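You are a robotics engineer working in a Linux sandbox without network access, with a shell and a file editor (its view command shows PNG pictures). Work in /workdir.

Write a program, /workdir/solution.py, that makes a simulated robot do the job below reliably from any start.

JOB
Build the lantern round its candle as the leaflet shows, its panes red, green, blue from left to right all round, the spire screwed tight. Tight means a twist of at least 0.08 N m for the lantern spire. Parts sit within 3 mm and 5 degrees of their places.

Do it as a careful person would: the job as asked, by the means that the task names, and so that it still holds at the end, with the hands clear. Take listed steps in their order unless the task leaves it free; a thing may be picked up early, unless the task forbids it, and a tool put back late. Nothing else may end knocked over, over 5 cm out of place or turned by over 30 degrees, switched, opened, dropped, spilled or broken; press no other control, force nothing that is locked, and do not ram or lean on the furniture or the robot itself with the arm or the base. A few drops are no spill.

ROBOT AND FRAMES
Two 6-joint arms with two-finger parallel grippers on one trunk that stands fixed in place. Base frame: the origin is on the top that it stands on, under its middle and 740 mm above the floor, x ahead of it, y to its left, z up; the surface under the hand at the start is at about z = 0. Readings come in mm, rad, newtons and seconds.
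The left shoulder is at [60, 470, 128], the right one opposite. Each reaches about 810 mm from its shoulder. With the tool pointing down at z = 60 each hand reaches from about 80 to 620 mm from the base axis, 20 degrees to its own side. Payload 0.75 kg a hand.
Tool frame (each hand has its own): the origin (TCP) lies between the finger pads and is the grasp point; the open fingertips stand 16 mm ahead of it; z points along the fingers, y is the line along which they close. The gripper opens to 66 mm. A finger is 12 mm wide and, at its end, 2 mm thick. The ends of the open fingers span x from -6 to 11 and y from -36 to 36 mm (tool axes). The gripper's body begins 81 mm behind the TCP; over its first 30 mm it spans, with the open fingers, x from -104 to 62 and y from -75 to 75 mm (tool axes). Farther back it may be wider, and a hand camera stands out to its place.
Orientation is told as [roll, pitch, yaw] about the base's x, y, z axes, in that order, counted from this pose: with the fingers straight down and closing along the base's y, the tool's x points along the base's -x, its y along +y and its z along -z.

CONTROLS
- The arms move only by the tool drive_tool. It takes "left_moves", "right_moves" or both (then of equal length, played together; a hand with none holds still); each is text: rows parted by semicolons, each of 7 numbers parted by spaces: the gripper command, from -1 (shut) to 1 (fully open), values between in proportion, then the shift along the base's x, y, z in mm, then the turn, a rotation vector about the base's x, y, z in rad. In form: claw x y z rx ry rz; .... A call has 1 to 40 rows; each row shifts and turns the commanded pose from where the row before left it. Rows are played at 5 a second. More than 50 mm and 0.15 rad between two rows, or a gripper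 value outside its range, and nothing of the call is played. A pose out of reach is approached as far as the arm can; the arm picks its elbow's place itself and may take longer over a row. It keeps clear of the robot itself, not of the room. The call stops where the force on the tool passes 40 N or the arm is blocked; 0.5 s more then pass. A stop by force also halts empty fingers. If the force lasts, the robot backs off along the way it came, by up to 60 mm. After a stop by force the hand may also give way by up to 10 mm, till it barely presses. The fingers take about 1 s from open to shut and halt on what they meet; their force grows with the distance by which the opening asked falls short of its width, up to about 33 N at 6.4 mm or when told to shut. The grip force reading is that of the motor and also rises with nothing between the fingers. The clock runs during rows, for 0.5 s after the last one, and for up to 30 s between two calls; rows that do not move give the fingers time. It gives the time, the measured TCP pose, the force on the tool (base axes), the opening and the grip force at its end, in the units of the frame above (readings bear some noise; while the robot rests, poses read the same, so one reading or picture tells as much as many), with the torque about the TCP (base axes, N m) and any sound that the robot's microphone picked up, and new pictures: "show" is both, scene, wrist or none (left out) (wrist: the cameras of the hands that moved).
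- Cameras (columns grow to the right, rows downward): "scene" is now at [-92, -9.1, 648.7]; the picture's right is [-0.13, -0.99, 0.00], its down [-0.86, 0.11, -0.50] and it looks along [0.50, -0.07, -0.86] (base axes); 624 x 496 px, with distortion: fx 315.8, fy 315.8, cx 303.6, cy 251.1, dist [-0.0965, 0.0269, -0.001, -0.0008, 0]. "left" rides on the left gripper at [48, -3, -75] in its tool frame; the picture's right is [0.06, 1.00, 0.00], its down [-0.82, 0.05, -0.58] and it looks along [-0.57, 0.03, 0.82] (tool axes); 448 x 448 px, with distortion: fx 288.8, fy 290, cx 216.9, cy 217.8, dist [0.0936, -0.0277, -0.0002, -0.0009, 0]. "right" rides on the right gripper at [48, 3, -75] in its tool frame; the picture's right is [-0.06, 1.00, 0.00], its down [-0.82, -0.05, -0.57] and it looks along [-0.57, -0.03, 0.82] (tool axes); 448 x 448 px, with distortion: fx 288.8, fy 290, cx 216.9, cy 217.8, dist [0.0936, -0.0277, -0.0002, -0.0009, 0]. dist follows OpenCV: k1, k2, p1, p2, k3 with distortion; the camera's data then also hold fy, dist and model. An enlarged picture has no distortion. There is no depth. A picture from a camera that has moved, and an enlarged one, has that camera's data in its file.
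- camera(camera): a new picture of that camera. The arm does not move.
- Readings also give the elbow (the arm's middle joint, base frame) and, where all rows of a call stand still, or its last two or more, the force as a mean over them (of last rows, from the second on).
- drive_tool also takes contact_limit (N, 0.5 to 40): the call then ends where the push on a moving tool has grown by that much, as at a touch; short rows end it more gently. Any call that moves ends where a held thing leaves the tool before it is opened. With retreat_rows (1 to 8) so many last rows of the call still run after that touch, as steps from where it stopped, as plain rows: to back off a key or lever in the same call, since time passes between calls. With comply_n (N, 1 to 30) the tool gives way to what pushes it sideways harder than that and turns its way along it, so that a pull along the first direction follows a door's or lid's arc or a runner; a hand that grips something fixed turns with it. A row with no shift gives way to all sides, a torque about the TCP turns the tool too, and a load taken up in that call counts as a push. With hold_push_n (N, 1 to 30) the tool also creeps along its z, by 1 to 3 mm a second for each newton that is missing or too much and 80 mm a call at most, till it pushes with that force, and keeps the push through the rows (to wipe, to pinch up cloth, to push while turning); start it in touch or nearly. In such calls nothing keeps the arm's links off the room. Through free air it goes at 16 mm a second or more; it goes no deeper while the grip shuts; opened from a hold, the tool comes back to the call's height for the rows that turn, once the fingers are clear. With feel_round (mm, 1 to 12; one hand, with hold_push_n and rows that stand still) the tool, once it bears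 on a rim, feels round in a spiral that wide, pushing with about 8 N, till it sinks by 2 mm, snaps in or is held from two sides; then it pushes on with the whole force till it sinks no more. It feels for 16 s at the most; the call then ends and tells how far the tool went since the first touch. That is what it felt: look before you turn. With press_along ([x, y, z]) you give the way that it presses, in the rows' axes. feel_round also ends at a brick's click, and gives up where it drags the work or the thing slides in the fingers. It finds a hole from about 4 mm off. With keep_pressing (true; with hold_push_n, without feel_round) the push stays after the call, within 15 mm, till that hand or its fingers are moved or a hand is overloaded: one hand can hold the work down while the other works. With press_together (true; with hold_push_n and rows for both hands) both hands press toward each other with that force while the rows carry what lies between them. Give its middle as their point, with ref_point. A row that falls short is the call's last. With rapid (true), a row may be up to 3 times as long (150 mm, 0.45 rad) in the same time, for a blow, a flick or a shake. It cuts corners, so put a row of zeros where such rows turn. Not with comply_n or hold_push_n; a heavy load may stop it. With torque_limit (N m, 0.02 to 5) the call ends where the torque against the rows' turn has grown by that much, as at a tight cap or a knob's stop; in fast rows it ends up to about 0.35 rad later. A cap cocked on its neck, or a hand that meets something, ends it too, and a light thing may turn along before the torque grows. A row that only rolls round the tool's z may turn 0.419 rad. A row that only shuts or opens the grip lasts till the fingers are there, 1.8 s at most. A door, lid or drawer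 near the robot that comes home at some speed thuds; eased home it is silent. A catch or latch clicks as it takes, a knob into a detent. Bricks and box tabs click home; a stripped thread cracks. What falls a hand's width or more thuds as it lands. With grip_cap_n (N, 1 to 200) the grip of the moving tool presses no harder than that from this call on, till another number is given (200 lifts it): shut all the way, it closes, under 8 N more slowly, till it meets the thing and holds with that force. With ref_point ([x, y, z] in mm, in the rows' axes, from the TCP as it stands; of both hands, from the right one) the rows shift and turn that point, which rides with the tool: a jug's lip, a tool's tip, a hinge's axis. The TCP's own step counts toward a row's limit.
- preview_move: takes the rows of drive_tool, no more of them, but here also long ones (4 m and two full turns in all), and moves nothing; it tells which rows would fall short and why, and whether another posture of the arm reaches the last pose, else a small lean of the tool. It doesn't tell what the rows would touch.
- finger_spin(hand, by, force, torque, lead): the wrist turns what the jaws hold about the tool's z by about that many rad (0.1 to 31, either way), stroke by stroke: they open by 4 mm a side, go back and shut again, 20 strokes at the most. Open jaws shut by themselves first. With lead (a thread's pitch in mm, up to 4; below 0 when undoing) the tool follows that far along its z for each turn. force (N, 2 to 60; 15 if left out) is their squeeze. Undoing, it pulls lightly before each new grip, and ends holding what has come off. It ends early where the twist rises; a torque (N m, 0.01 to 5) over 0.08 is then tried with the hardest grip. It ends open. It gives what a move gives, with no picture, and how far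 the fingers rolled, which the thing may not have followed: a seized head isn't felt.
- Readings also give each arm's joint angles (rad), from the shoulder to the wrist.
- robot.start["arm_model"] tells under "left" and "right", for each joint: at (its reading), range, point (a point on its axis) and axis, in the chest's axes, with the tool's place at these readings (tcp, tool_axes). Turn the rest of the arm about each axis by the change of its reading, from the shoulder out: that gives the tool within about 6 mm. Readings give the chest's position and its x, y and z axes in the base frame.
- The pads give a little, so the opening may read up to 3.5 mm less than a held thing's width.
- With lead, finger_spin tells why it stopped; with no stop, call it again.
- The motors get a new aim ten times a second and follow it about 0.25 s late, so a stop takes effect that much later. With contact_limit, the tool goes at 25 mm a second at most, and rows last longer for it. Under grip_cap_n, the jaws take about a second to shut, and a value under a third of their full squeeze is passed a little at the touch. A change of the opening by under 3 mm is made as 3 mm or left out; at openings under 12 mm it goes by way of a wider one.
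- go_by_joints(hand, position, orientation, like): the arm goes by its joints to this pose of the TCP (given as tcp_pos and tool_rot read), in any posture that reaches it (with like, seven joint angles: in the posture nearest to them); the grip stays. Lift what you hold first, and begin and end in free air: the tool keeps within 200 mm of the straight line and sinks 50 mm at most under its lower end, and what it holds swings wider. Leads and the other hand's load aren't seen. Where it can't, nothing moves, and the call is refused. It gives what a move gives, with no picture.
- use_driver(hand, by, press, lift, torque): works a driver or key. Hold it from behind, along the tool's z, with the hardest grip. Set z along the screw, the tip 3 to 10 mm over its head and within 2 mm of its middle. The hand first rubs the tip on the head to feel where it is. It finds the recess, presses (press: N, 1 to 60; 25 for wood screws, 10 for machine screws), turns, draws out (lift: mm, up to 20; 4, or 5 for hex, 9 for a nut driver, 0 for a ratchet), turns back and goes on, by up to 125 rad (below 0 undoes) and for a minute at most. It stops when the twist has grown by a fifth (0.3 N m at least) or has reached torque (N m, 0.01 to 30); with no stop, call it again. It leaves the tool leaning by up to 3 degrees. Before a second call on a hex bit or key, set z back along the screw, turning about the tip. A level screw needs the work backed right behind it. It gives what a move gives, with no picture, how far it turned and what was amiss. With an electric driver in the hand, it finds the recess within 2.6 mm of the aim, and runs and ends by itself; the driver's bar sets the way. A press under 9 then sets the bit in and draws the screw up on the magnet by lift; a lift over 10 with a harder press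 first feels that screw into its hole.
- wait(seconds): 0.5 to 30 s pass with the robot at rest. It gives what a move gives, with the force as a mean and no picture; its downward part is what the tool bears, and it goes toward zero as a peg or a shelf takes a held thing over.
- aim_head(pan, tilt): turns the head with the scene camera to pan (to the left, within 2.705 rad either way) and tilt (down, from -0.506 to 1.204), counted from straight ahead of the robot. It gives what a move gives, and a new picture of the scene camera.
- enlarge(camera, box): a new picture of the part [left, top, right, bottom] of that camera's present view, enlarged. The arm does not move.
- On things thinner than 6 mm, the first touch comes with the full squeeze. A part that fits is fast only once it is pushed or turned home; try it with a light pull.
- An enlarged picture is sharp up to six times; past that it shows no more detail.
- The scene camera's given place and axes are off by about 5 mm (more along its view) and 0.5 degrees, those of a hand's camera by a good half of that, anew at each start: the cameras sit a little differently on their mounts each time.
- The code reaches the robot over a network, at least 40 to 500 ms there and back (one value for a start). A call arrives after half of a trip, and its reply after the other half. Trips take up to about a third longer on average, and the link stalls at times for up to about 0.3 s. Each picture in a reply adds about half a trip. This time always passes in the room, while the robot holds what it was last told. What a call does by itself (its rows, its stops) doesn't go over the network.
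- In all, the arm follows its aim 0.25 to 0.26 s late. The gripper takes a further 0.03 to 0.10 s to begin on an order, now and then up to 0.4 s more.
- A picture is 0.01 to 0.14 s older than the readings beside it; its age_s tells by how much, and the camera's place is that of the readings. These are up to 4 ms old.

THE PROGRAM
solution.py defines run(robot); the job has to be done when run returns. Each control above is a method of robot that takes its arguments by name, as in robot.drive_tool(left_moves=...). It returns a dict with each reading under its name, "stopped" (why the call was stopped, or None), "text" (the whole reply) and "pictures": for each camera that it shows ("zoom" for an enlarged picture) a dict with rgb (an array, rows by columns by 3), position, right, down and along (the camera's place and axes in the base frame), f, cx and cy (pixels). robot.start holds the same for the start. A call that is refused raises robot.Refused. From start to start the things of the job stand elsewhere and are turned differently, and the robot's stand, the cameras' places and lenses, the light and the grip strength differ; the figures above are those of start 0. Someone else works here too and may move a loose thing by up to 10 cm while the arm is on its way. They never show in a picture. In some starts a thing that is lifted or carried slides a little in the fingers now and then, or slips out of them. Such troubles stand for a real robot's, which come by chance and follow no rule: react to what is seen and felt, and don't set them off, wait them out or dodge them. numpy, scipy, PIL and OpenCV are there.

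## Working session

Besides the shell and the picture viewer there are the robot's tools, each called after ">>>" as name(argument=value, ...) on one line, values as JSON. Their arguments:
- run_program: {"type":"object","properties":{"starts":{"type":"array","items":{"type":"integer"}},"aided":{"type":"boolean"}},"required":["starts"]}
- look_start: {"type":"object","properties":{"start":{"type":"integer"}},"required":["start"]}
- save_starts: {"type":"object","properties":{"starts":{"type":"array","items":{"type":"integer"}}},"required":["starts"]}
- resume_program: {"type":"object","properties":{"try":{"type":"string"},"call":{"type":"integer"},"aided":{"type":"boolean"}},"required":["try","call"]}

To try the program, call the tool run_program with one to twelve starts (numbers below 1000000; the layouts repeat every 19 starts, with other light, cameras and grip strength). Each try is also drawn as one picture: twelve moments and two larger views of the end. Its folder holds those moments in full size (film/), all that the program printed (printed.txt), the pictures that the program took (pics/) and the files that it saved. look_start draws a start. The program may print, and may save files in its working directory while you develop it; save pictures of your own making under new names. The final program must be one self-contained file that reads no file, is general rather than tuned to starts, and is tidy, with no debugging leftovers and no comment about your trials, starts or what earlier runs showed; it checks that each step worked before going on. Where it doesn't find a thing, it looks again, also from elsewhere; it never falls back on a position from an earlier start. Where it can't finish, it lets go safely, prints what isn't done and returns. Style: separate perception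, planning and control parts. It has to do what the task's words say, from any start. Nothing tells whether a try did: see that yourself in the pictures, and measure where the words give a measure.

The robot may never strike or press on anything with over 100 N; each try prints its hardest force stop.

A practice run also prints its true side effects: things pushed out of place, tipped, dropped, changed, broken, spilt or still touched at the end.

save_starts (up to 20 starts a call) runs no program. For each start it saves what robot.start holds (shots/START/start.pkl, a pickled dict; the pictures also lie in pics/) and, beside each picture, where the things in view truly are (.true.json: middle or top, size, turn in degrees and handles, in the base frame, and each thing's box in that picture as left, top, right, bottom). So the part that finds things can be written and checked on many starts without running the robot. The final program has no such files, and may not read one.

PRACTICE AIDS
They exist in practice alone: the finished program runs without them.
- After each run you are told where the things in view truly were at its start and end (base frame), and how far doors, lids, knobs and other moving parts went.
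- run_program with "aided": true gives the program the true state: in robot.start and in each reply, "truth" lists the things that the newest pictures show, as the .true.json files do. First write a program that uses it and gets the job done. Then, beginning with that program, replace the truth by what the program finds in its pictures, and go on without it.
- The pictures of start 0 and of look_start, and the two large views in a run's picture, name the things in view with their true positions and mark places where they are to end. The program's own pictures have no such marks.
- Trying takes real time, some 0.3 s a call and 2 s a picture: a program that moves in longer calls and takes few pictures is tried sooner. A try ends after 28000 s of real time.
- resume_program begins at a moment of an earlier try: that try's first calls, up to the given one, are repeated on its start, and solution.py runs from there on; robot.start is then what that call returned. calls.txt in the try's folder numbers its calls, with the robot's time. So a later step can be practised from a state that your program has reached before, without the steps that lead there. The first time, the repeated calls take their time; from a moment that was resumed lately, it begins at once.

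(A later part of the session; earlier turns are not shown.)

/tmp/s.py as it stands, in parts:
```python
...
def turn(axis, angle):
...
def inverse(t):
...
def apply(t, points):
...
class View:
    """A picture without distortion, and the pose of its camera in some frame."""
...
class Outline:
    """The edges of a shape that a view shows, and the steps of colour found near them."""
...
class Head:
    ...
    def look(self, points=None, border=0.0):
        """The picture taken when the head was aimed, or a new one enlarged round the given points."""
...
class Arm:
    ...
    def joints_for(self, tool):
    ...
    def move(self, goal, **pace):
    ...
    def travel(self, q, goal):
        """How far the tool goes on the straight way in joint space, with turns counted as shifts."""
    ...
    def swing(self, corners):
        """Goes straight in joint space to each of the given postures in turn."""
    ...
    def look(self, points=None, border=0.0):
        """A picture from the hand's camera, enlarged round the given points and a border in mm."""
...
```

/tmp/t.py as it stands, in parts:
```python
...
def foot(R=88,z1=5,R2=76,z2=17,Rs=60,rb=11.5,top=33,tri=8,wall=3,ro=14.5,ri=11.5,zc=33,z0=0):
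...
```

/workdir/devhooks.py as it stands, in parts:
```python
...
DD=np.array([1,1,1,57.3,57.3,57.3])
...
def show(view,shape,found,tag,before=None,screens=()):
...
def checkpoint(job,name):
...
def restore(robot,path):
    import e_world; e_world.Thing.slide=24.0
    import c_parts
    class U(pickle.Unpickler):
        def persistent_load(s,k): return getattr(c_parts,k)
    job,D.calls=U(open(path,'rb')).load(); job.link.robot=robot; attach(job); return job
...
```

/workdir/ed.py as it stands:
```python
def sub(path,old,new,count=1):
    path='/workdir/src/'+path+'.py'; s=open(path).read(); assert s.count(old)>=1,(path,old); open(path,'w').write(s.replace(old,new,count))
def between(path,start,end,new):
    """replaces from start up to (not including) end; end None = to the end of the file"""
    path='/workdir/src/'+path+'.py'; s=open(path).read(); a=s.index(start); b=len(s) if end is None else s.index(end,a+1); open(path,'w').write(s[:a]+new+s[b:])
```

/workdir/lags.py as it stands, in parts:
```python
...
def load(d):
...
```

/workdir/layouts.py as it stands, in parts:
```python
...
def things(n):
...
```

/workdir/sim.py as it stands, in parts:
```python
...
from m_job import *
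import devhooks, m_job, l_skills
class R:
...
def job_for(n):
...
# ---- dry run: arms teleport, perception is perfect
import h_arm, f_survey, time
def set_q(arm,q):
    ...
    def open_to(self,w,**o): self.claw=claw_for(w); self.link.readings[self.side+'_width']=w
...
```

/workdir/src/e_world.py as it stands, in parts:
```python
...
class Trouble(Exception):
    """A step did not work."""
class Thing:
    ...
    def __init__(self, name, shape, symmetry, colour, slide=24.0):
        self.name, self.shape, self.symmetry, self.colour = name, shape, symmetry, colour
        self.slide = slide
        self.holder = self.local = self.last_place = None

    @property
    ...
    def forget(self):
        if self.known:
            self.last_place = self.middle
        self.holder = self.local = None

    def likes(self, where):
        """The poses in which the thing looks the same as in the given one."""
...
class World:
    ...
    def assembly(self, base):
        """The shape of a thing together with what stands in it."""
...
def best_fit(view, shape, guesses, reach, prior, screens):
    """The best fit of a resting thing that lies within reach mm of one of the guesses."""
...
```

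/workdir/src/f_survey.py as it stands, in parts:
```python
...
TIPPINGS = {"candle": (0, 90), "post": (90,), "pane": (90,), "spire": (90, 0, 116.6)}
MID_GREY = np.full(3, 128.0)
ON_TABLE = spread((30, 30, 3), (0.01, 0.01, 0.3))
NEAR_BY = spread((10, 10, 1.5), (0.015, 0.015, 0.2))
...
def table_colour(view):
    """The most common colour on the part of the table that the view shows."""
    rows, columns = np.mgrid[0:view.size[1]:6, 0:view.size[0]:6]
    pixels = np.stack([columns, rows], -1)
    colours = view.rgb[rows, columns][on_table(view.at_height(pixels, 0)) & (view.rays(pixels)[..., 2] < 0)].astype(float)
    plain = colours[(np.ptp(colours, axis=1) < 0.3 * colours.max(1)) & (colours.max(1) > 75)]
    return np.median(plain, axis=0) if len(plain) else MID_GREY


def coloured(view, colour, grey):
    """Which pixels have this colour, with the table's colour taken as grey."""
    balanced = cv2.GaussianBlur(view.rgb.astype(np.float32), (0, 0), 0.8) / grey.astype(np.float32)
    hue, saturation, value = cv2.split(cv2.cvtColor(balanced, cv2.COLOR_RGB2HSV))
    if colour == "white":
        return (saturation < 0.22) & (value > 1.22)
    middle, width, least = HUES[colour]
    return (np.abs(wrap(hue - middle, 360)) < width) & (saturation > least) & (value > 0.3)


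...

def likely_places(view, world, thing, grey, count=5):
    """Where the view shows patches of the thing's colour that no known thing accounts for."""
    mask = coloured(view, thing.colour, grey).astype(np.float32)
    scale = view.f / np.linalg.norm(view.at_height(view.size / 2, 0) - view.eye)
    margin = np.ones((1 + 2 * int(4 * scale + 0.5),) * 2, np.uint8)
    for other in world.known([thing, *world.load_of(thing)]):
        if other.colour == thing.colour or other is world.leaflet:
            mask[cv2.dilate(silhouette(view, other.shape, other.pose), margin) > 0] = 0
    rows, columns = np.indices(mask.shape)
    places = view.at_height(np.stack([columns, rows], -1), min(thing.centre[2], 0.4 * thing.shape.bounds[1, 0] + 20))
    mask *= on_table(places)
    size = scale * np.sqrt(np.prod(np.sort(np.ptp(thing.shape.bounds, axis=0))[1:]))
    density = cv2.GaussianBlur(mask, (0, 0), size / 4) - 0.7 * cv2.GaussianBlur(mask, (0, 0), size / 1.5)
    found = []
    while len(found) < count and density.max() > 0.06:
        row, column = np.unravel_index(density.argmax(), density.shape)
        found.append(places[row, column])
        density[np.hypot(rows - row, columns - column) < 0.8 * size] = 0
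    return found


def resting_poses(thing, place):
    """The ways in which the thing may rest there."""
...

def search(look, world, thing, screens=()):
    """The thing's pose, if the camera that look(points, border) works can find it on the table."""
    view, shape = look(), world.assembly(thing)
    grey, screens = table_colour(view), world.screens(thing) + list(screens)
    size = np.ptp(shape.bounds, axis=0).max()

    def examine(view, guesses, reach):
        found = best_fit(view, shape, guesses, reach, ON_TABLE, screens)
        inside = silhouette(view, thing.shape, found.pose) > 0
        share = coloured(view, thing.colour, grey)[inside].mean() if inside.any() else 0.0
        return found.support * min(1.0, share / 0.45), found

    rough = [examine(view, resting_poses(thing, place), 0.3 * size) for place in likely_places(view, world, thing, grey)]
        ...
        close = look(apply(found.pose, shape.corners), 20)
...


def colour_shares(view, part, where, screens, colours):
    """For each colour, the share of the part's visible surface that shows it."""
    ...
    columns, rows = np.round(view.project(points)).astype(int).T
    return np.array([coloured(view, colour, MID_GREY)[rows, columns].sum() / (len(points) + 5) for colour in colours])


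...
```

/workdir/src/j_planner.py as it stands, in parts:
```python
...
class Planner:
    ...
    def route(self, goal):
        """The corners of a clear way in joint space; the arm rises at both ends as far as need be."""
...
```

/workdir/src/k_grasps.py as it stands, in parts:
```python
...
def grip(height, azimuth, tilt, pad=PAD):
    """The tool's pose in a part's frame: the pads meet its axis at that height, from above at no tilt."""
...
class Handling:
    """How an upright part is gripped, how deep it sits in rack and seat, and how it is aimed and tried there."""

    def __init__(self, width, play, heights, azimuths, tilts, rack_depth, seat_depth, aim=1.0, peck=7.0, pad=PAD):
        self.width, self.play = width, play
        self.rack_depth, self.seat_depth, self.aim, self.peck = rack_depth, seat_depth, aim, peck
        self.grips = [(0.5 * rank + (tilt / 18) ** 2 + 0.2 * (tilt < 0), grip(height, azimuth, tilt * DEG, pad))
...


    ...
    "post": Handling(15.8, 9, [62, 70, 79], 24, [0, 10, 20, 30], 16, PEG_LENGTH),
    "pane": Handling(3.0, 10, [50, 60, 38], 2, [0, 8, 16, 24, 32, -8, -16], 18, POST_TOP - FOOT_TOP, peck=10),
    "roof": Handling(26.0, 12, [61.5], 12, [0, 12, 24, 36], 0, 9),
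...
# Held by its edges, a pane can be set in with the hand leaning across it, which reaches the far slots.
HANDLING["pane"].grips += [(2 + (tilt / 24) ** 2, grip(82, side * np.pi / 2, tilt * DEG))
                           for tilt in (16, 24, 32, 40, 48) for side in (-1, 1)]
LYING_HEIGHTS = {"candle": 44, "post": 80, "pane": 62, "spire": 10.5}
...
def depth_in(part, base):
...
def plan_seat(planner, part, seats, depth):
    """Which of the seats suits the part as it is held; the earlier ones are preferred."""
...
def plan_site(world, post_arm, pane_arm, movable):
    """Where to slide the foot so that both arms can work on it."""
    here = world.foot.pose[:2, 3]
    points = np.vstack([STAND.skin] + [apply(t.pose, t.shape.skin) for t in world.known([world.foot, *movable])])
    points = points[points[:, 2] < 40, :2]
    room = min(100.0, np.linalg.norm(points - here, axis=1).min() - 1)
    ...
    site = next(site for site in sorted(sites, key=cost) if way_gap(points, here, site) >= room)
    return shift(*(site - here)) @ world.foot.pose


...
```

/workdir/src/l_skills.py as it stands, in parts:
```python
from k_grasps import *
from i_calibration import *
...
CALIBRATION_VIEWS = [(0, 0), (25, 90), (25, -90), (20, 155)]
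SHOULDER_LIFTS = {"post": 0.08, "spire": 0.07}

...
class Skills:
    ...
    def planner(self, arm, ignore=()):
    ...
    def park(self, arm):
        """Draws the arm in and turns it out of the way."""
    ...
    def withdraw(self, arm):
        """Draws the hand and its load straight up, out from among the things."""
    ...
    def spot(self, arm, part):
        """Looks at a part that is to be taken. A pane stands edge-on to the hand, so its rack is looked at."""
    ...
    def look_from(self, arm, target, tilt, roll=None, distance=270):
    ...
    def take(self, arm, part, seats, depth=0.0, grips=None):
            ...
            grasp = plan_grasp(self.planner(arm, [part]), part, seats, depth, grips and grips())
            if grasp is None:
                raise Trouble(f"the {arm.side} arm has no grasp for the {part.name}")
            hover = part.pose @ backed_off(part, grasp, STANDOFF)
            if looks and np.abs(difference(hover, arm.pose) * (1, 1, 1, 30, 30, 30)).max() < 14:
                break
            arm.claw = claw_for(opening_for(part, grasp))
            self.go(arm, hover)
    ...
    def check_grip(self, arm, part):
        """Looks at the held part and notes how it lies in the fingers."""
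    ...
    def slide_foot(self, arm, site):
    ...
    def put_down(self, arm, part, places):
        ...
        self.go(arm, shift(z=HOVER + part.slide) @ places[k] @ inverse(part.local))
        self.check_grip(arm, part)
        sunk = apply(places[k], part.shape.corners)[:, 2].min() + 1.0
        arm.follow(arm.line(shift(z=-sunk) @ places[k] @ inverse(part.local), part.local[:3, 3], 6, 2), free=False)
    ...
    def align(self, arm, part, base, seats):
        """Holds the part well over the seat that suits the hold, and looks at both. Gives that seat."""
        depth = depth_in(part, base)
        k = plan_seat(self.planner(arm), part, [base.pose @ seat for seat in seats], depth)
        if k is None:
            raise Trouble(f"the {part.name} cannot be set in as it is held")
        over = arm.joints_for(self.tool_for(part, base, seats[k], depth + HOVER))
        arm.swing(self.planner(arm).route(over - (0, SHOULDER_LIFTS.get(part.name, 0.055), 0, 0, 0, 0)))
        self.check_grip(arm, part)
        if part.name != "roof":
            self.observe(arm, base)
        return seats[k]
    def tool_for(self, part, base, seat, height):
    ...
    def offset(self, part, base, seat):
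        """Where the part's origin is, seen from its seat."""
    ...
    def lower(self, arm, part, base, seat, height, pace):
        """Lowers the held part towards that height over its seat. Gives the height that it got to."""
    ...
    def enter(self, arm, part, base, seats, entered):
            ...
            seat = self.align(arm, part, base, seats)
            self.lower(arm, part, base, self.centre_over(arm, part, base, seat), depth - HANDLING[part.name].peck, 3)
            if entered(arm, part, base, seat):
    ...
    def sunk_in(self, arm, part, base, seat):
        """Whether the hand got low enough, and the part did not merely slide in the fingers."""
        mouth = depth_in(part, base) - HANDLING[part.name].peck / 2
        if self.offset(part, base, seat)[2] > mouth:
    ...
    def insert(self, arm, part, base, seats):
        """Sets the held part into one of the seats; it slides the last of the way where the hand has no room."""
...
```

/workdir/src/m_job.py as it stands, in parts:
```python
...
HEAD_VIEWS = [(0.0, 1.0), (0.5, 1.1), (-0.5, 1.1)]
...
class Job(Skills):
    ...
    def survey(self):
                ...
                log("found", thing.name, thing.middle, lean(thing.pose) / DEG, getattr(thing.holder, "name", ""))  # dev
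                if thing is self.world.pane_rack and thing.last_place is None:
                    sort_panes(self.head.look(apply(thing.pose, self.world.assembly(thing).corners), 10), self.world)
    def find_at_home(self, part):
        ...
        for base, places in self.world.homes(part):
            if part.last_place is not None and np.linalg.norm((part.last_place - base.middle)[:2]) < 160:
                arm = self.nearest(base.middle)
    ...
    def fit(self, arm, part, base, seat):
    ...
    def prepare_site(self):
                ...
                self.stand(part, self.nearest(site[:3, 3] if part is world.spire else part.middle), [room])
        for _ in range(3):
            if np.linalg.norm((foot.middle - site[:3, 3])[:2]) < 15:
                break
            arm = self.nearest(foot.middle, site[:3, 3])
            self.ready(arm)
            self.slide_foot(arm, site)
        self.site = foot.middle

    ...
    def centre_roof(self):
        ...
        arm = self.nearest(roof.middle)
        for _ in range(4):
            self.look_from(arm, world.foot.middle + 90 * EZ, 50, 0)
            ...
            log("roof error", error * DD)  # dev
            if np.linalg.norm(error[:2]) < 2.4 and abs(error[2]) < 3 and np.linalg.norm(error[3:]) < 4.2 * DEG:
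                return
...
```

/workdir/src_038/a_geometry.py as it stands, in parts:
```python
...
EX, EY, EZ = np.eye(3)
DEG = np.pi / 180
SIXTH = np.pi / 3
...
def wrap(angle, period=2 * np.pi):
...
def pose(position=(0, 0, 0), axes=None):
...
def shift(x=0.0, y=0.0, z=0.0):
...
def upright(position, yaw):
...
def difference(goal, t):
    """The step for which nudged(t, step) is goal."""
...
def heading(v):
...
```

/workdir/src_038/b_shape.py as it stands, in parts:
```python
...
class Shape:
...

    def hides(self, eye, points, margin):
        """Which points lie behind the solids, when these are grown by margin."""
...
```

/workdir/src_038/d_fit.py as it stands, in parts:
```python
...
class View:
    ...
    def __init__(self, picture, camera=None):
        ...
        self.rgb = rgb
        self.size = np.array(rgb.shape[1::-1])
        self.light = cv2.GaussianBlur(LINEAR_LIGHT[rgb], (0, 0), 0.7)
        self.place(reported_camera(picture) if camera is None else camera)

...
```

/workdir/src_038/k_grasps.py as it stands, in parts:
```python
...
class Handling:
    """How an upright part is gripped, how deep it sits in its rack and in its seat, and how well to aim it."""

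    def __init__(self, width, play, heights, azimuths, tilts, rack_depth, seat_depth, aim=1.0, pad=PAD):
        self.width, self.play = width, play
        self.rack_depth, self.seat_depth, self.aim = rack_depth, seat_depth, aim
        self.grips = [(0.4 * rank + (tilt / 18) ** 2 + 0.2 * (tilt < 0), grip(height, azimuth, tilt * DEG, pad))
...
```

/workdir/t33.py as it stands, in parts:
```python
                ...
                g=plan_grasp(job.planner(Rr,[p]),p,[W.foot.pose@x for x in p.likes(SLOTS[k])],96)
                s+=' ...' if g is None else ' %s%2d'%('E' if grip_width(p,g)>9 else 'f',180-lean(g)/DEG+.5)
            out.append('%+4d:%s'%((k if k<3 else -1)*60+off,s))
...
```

View /workdir/view/a.png

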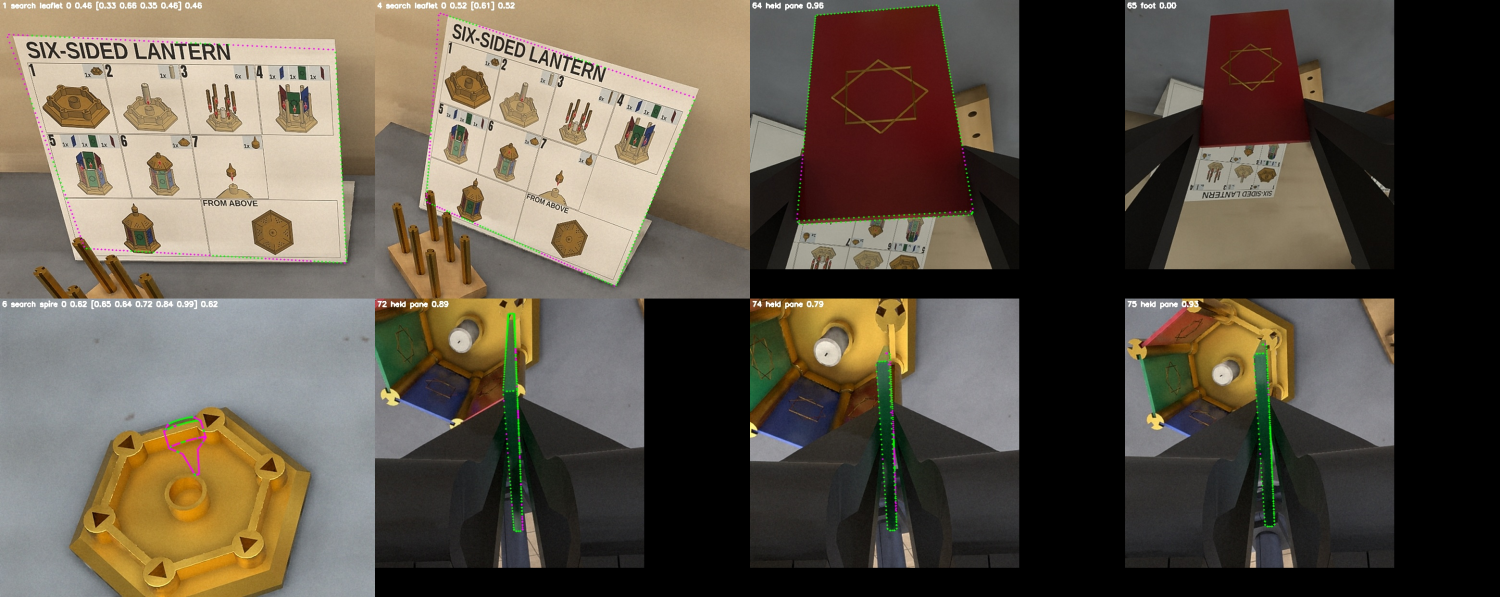

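```bash
cd /workdir; cat > /tmp/e.py <<'E'
import sys; sys.path.insert(0,'/workdir')
from ed import *
sub('k_grasps','''HANDLING["pane"].grips += [(2 + (tilt / 24) ** 2, grip(82, side * np.pi / 2, tilt * DEG))
                           for tilt in (16, 24, 32, 40, 48) for side in (-1, 1)]''','''HANDLING["pane"].grips += [(2 + (tilt / 24) ** 2 + 3 * (tilt > 0), grip(82, side * np.pi / 2, tilt * DEG))
                           for tilt in (-16, -24, -32, -40, -48, 16, 24, 32, 40) for side in (-1, 1)]''')
sub('k_grasps',', aim=1.0, peck=7.0, pad=PAD',', aim=1.0, pad=PAD')
sub('k_grasps','self.aim, self.peck = rack_depth, seat_depth, aim, peck','self.aim = rack_depth, seat_depth, aim')
sub('k_grasps',', peck=10)',')')
sub('k_grasps','how deep it sits in rack and seat, and how it is aimed and tried there.','how deep it sits in its rack and in its seat, and how well to aim it.')
sub('l_skills','depth - HANDLING[part.name].peck, 3)','depth - PECK, 3)')
sub('l_skills','SHOULDER_LIFTS =','PECK = 7.0\nSHOULDER_LIFTS =')
between('l_skills','''        mouth = depth_in''','''        self.check_grip(arm, part)
        offset''','''        depth = depth_in(part, base)
        mouth = depth - PECK / 2
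        if self.offset(part, base, seat)[2] > mouth:
            return False
        if depth > 2 * PECK:
            mouth -= 4.5
            if self.lower(arm, part, base, seat, depth - PECK - 5.5, 3) > mouth:
                return False
''')
sub('l_skills','''            if grasp is None:
                raise Trouble(f"the {arm.side} arm has no grasp for the {part.name}")
''','''            if grasp is None:
                if not looks:
                    self.look_from(arm, part.middle, 0)
                    self.spot(arm, part)
                raise Trouble(f"the {arm.side} arm has no grasp for the {part.name}")
''')
between('f_survey','def search(','def colour_shares(','''def overlap(world, thing, where):
    """How deep the thing in this pose would reach into the other things."""
    points = apply(where, thing.shape.skin)
    return max(shape.depth_of(apply(inverse(screen_pose), points)) for shape, screen_pose, _ in world.screens(thing))


def credit(view, world, thing, found, screens):
    """How well a fit is borne out by edges and colour, how much of it is in view, and whether it has room."""
    shape = world.assembly(thing)
    in_view = len(Outline(view, shape, found.pose, screens).points) / (len(Outline(view, shape, found.pose).points) + 1)
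    share = colour_shares(view, thing, found.pose, screens, [thing.colour])[0]
    missed = any(np.linalg.norm(apply(found.pose, thing.centre) - place) < 15 for place in thing.misses)
    return (found.support * min(1.0, share / 0.45) * min(1.0, in_view / 0.4) * (0.75 if missed else 1.0)
            * np.interp(overlap(world, thing, found.pose), (8, 16), (1, 0)))


def search(look, world, thing):
    """The thing's pose, if the camera that look(points, border) works can find it on the table."""
    view, shape, screens = look(), world.assembly(thing), world.screens(thing)
    size = np.ptp(shape.bounds, axis=0).max()

    def examine(view, guesses, reach):
        found = best_fit(view, shape, guesses, reach, ON_TABLE, screens)
        return credit(view, world, thing, found, screens), found.pose

    rough = [examine(view, resting_poses(thing, place), 0.3 * size) for place in likely_places(view, world, thing)]
    best, best_score = None, SURE
    for _, where in sorted(rough, key=lambda entry: -entry[0])[:4]:
        close = look(apply(where, shape.corners), 20)
        if size > 130:
            guesses = [where @ turn(EZ, angle * DEG) for angle in np.arange(-7.5, 8, 1.5)]
        else:
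            guesses = resting_poses(thing, apply(where, thing.centre))
        score, where = examine(close, guesses, 18)
        show(close, shape, Fit(where, score, 0, None), f"search {thing.name} {np.array([r[0] for r in rough])}")  # dev
        if score > best_score:
            best, best_score = where, score
        if score > CERTAIN:
            break
    return best


''')
sub('e_world','''        self.holder = self.local = self.last_place = None
''','''        self.holder = self.local = None
        self.misses = []
''')
sub('e_world','''        if self.known:
            self.last_place = self.middle
''','''        """Notes that it is not where it was thought to be."""
        if self.known:
            self.misses.append(self.middle)
''')
sub('m_job','thing.last_place is None','not thing.misses')
sub('m_job','''if part.last_place is not None and np.linalg.norm((part.last_place - base.middle)[:2]) < 160:''','''if part.misses and np.linalg.norm((part.misses[-1] - base.middle)[:2]) < 160:''')
sub('b_shape','''    def hides(self''','''    def depth_of(self, points):
        """How deep the deepest of the points lies inside a solid; below zero if all are outside."""
        return max(-(points @ planes[:, :3].T + planes[:, 3]).max(1).min() for planes, _, _, _ in self.solids)

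    def hides(self''')
# the grey reference travels with the view
sub('f_survey','''def coloured(view, colour, grey):
    """Which pixels have this colour, with the table's colour taken as grey."""
    balanced = cv2.GaussianBlur(view.rgb.astype(np.float32), (0, 0), 0.8) / grey.astype(np.float32)''','''def coloured(view, colour):
    """Which pixels have this colour, with the table's colour taken as grey."""
    balanced = cv2.GaussianBlur(view.rgb.astype(np.float32), (0, 0), 0.8) / view.grey.astype(np.float32)''')
sub('f_survey','def likely_places(view, world, thing, grey, count=5)','def likely_places(view, world, thing, count=6)')
sub('f_survey','coloured(view, thing.colour, grey).astype','coloured(view, thing.colour).astype')
sub('f_survey','coloured(view, colour, MID_GREY)[rows','coloured(view, colour)[rows')
sub('f_survey','''MID_GREY = np.full(3, 128.0)
''','')
sub('f_survey','else MID_GREY','else view.grey')
sub('d_fit','''        self.size = np.array(rgb.shape[1::-1])
''','''        self.size = np.array(rgb.shape[1::-1])
        self.grey = np.full(3, 128.0)
''')
sub('f_survey','''    size = np.ptp(shape.bounds, axis=0).max()

    def examine''','''    size = np.ptp(shape.bounds, axis=0).max()
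    view.grey = table_colour(view)

    def examine''')
sub('f_survey','''        close = look(apply(where, shape.corners), 20)
''','''        close = look(apply(where, shape.corners), 20)
        close.grey = view.grey
''')
E
python /tmp/e.py; sed -i 's/e_world.Thing.slide=24.0/e_world.Thing.slide=24.0; e_world.Thing.misses=[]/' devhooks.py; sed -i "s/' %s%2d'%('E' if grip_width(p,g)>9 else 'f',180-lean(g)\/DEG+.5)/' %s%2d'%(('E' if g[2,0]<0 else 'e') if grip_width(p,g)>9 else 'f',180-lean(g)\/DEG+.5)/" t33.py; python - <<'E'
from sim import *
j=job_for(0); print(j.arms[1].chain.limits.T); print(grip(82,np.pi/2,0.5)[2,0])
E
python t33.py 9 12; cat t15.py | head -30
```

```text
[[-3.05 -1.82  0.03 -3.05 -1.83 -3.05]
 [ 3.05  1.22  3.11  3.05  2.2   3.05]]
-0.479425538604203
9
     -60: f 8 f 8 f 8 f 8 f 8 f 8 |   +0: E24 E24 E24 E24 E24 E24 |  +60: f 8 f 8 f 8 f 8 f 8 f 8
     -50: f16 f16 f16 f16 f16 f16 |  +10: e24 e24 e24 e24 e24 e24 |  +70: f 8 f 8 f 8 f 8 f 8 f 8
     -40: f16 f16 f16 f16 f16 f16 |  +20: e24 e24 e24 e24 e24 e24 |  +80: f 8 f 8 f 8 f 8 f 8 f 8
     -30: e24 e24 e24 e24 e24 e24 |  +30: e24 e24 e24 e24 e24 e24 |  +90: f 8 f 8 f 8 f 8 f 8 f 8
12
     -60: f16 f16 f16 f16 f16 f16 |   +0: E24 E32 E24 E24 E32 E32 |  +60: f16 f16 f16 f16 f16 f16
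     -50: f24 f24 f24 f24 f24 f24 |  +10: e32 e32 e32 e32 e32 e32 |  +70: f16 f16 f16 f16 f16 f16
     -40: e24 e24 e24 e24 e24 e24 |  +20: e24 e24 e24 e24 e24 e24 |  +80: f16 f16 f16 f16 f16 f16
     -30: e24 e24 e24 e24 e24 e24 |  +30: e24 e24 e24 e24 e24 e24 |  +90: f16 f16 f16 f16 f16 f16
import pickle,sys,numpy as np
np.set_printoptions(precision=1,suppress=True,linewidth=220)
def rd(f):
    o=[];f=open(f,'rb')
    while True:
        try:o.append(pickle.load(f))
        except EOFError:return o
if __name__=='__main__':
  for r in rd(sys.argv[1]):
    if int(sys.argv[2])<=r['call']<=int(sys.argv[3]):
        p=r['path']; f=lambda v:' '.join('%6.1f'%(x*1000) for x in v)
        print('c%d %d rows%3d plan'%(r['call'],r['free'],len(p)),f(np.clip(p[-1]-p[0],-.999,.999)),'| err',f(r['q']-p[-1]),'| q-aim',f(r['q']-r['aims'][-1]))
```

```bash
cd /workdir; cat > /tmp/e.py <<'E'
import sys; sys.path.insert(0,'/workdir')
from ed import *
sub('k_grasps','(-16, -24, -32, -40, -48, 16, 24, 32, 40)','(-16, -24, -32, -40, -48, 16, 24)')
sub('k_grasps','''    """Where to slide the foot so that both arms can work on it."""''','''    """Where to slide the foot so that both arms can work on it.

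    Far from the arm that sets the panes, a post is to point away from it, so that no slot lies straight across.
    """''')
sub('k_grasps','''    return shift(*(site - here)) @ world.foot.pose
''','''    away, yaw = site - pane_arm.chain.shoulder[:2], heading(world.foot.pose[:3, 0])
    if np.linalg.norm(away) > 468:
        yaw += wrap(heading(away) - yaw, SIXTH)
    return upright((*site, 0), yaw)
''')
sub('m_job','''        for _ in range(3):
            if np.linalg.norm((foot.middle - site[:3, 3])[:2]) < 15:
                break''','''        for tries in range(4):
            way = difference(site, foot.pose)
            if np.linalg.norm(way[:2]) < 15 and abs(wrap(way[5], SIXTH)) < 17 * DEG:
                break''')
sub('m_job','for tries in range(4):','for _ in range(4):')
sub('m_job','''            self.slide_foot(arm, site)
''','''            self.slide_foot(arm, site @ turn(EZ, wrap(way[5], SIXTH) - way[5]))
''')
E
python /tmp/e.py; grep -n "def unit" -A3 src/a_geometry.py; cat > t35.py <<'E'
# head search on all saved starts, offline (plain start pictures are too coarse; uses the zooms stored by a run)
import sys,pickle,glob; from sim import *
import f_survey
f_survey.show=lambda v,s,f,tag,*a:print('  ',tag,'%.2f'%f.support,f.pose[:3,3],round(heading(f.pose[:3,0])/DEG,1))
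for s,ns in ((69,(1,4)),):
  for n in ns:
    d=pickle.load(open(f'/workdir/runs/041_start{s}/ov/{n:03d}.pkl','rb'))
    v=View(dict(rgb=cv2.imdecode(d['rgb'],1),f=d['f'],cx=d['cx'],cy=d['cy']),d['camera']); v.grey=np.array([135,135,140.])
    W=World(); where=d['found']
    f=best_fit(v,LEAFLET,[where@turn(EZ,a*DEG) for a in np.arange(-7.5,8,1.5)],18,ON_TABLE,W.screens(W.leaflet))
    print(f.support,credit(v,W,W.leaflet,f,[]),difference(f.pose,where)*DD)
E
python t35.py
```

```text
19:def unit(v):
20-    v = np.asarray(v, float)
21-    return v / (np.linalg.norm(v, axis=-1, keepdims=True) + 1e-12)
22-
0.6779661016949152 0.6779661016949152 [-8.66 -5.94  8.68 -0.35  1.36  3.26]
0.6890756302521008 0.6890756302521008 [-3.26 -4.11  5.86 -0.38  0.99  2.59]
```

```bash
cd /workdir
python - <<'E'
import sys; sys.path.insert(0,'/workdir')
from ed import *
sub('m_job','< 2.4 and abs(error[2]) < 3 and np.linalg.norm(error[3:]) < 4.2 * DEG','< 2.1 and abs(error[2]) < 3 and np.linalg.norm(error[3:]) < 3.6 * DEG')
E
cat > drops.py <<'E'
"""dev: opens the fingers at chosen moments, as a slip-out would. plan = {(part name, nth lift): fraction of the way; 0 = end of lift, <0 = that far up in the lift}"""
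import sys; sys.path[:0]=['/workdir','/workdir/src']
from m_job import *
import collections
def install(plan):
    n=collections.Counter(); pending={}
    lift,align=Skills.lift,Skills.align
    def drop(arm,part):
        w=arm.width; log('DROP',part.name,part.middle); arm.open_to(w+7); arm.open_to(0)
        raise Trouble('dropped for test')
    def new_lift(s,arm,part):
        n[part.name]+=1; f=plan.get((part.name,n[part.name]))
        if f is not None and f<0: arm.move(shift(z=-f)@arm.pose,fastest=12,slowest=4); drop(arm,part)
        lift(s,arm,part)
        if f==0: drop(arm,part)
        if f: pending[part.name]=f
    def new_align(s,arm,part,base,seats):
        f=pending.pop(part.name,None)
        if f:
            depth=depth_in(part,base); k=plan_seat(s.planner(arm),part,[base.pose@x for x in seats],depth)
            goal=arm.joints_for(s.tool_for(part,base,seats[k],depth+HOVER))-(0,.06,0,0,0,0)
            c=[arm.q]+s.planner(arm).route(goal); path=np.vstack([np.linspace(a,b,2+int(arm.travel(a,b)/20))[1:] for a,b in zip(c,c[1:])])
            i=min(len(path)-1,int(f*len(path))); arm.swing([*path[:i:4][1:],path[i]]); drop(arm,part)
        return align(s,arm,part,base,seats)
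    Skills.lift,Skills.align=new_lift,new_align
E
cat > solution.py <<'E'
import sys; sys.path[:0]=['/workdir','/workdir/src']
from m_job import *
import drops
def run(robot):
    job=restore(robot,'/workdir/runs/041_start75/ck/1.pkl'); W=job.world; L,R=job.arms
    drops.install({('candle',1):0.5,('post',1):0,('post',2):0.2,('post',3):0.5,('post',4):0.85,('post',5):-35,('pane',1):0,('pane',2):0.2,('pane',3):0.5,('pane',4):-35,('pane',5):0})
    todo=[(L,W.candle,CUP)]+[(L,p,SOCKETS[0]) for p in W.posts[:5]]+[(R,p,SLOTS[0]) for p in W.panes[:5]]
    for arm,part,seat in todo:
        try: job.fit(arm,part,W.foot,seat)
        except Trouble as e:
            log('TROUBLE',e); part.forget(); arm.open_to(30); job.withdraw(arm)
    for a in job.arms: job.park(a)
    job.head.aim(*HEAD_VIEWS[0])
    for k,t in enumerate((W.post_rack,W.foot,W.pane_rack)):
        v=job.head.look(apply(t.pose,t.shape.corners),110); cv2.imwrite(f'z{k}.png',v.rgb[...,::-1])
    checkpoint(job,'mess')
E
grep -m2 CHECKPOINT runs/041_start75/log.txt
```

```text
  44.3 c19 CHECKPOINT 0 call 19
 100.0 c42 CHECKPOINT 1 call 42
```

>>> resume_program(try="041_start75", call=42)

```text
start 75: the program ran to its end; ended at 341 s after 128 calls; force stops 0; side effects: none; picture: runs/042_start75/film.png
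truly, at the start (base frame, mm): lantern foot middle [324.0, 76.0, 17.0], turned -106.0 degrees; candle stub middle [99.0, 285.0, 30.0], turned 98.0 degrees; lantern post middle [347.0, 453.0, 66.0], turned 15.0 degrees; lantern post middle [362.0, 395.0, 66.0], turned 15.0 degrees; lantern post middle [377.0, 337.0, 66.0], turned 15.0 degrees; lantern post middle [405.0, 469.0, 66.0], turned 15.0 degrees; lantern post middle [420.0, 410.0, 66.0], turned 15.0 degrees; lantern post middle [435.0, 352.0, 66.0], turned 15.0 degrees; red pane middle [227.0, -214.0, 57.0], turned -98.0 degrees; green pane middle [284.0, -305.0, 57.0], turned -98.0 degrees; blue pane middle [239.0, -133.0, 57.0], turned -98.0 degrees; red pane middle [308.0, -143.0, 57.0], turned -98.0 degrees; green pane middle [215.0, -295.0, 57.0], turned -98.0 degrees; blue pane middle [296.0, -224.0, 57.0], turned -98.0 degrees; lantern roof middle [545.0, -31.0, 40.0], turned 46.0 degrees; lantern spire middle [32.0, 262.0, 14.0], turned -170.0 degrees
truly, at the end (base frame, mm): lantern foot middle [175.0, 6.0, 17.0], turned -96.0 degrees; candle stub middle [136.0, 126.0, 30.0], turned 85.0 degrees; lantern post middle [342.0, 430.0, 66.0], turned 19.0 degrees; lantern post middle [128.0, 346.0, 8.0], turned -11.0 degrees; lantern post middle [386.0, 299.0, 66.0], turned 47.0 degrees; lantern post middle [399.0, 450.0, 66.0], turned 19.0 degrees; lantern post middle [370.0, 274.0, 8.0], turned -113.0 degrees; lantern post middle [437.0, 109.0, 8.0], turned -104.0 degrees; red pane middle [225.0, -216.0, 57.0], turned -98.0 degrees; green pane middle [266.0, -170.0, 21.0], turned 172.0 degrees; blue pane middle [237.0, -133.0, 57.0], turned -98.0 degrees; red pane middle [309.0, -144.0, 57.0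], turned -98.0 degrees; green pane middle [216.0, -301.0, 57.0], turned -98.0 degrees; blue pane middle [303.0, 42.0, 2.0], turned -179.0 degrees; lantern roof middle [545.0, -31.0, 40.0], turned 46.0 degrees; lantern spire middle [32.0, 262.0, 14.0], turned -170.0 degrees
```

```bash
cd /workdir && wc -l src/*.py && ls
```

```text
    91 src/a_geometry.py
   137 src/b_shape.py
   172 src/c_parts.py
   235 src/d_fit.py
   169 src/e_world.py
   159 src/f_survey.py
    76 src/g_kin.py
   258 src/h_arm.py
    43 src/i_calibration.py
   141 src/j_planner.py
   215 src/k_grasps.py
   308 src/l_skills.py
   304 src/m_job.py
  2308 total
__pycache__
build.py
dev.py
devhooks.py
drops.py
ed.py
exp.py
id5.pkl
lab.py
lags.py
layouts.py
lg.py
m_fing.py
m_foot.py
m_more.py
m_peg.py
m_rack.py
m_rest.py
mos.py
ov.py
pics
rec.py
replay.py
runs
shots
sim.py
sl.py
solution.py
src
src_033
src_038
start0
stub.py
t1.py
t10.py
t11.py
t12.py
t13.py
t14.py
t15.py
t16.py
t17.py
t18.py
t19.py
t2.py
t20.py
t21.py
t22.py
t23.py
t24.py
t25.py
t26.py
t27.py
t28.py
t29.py
t3.py
t30.py
t31.py
t32.py
t33.py
t34.py
t35.py
t4.py
t5.py
t6.py
t7.py
t8.py
t9.py
tp.py
view
xp.py
```

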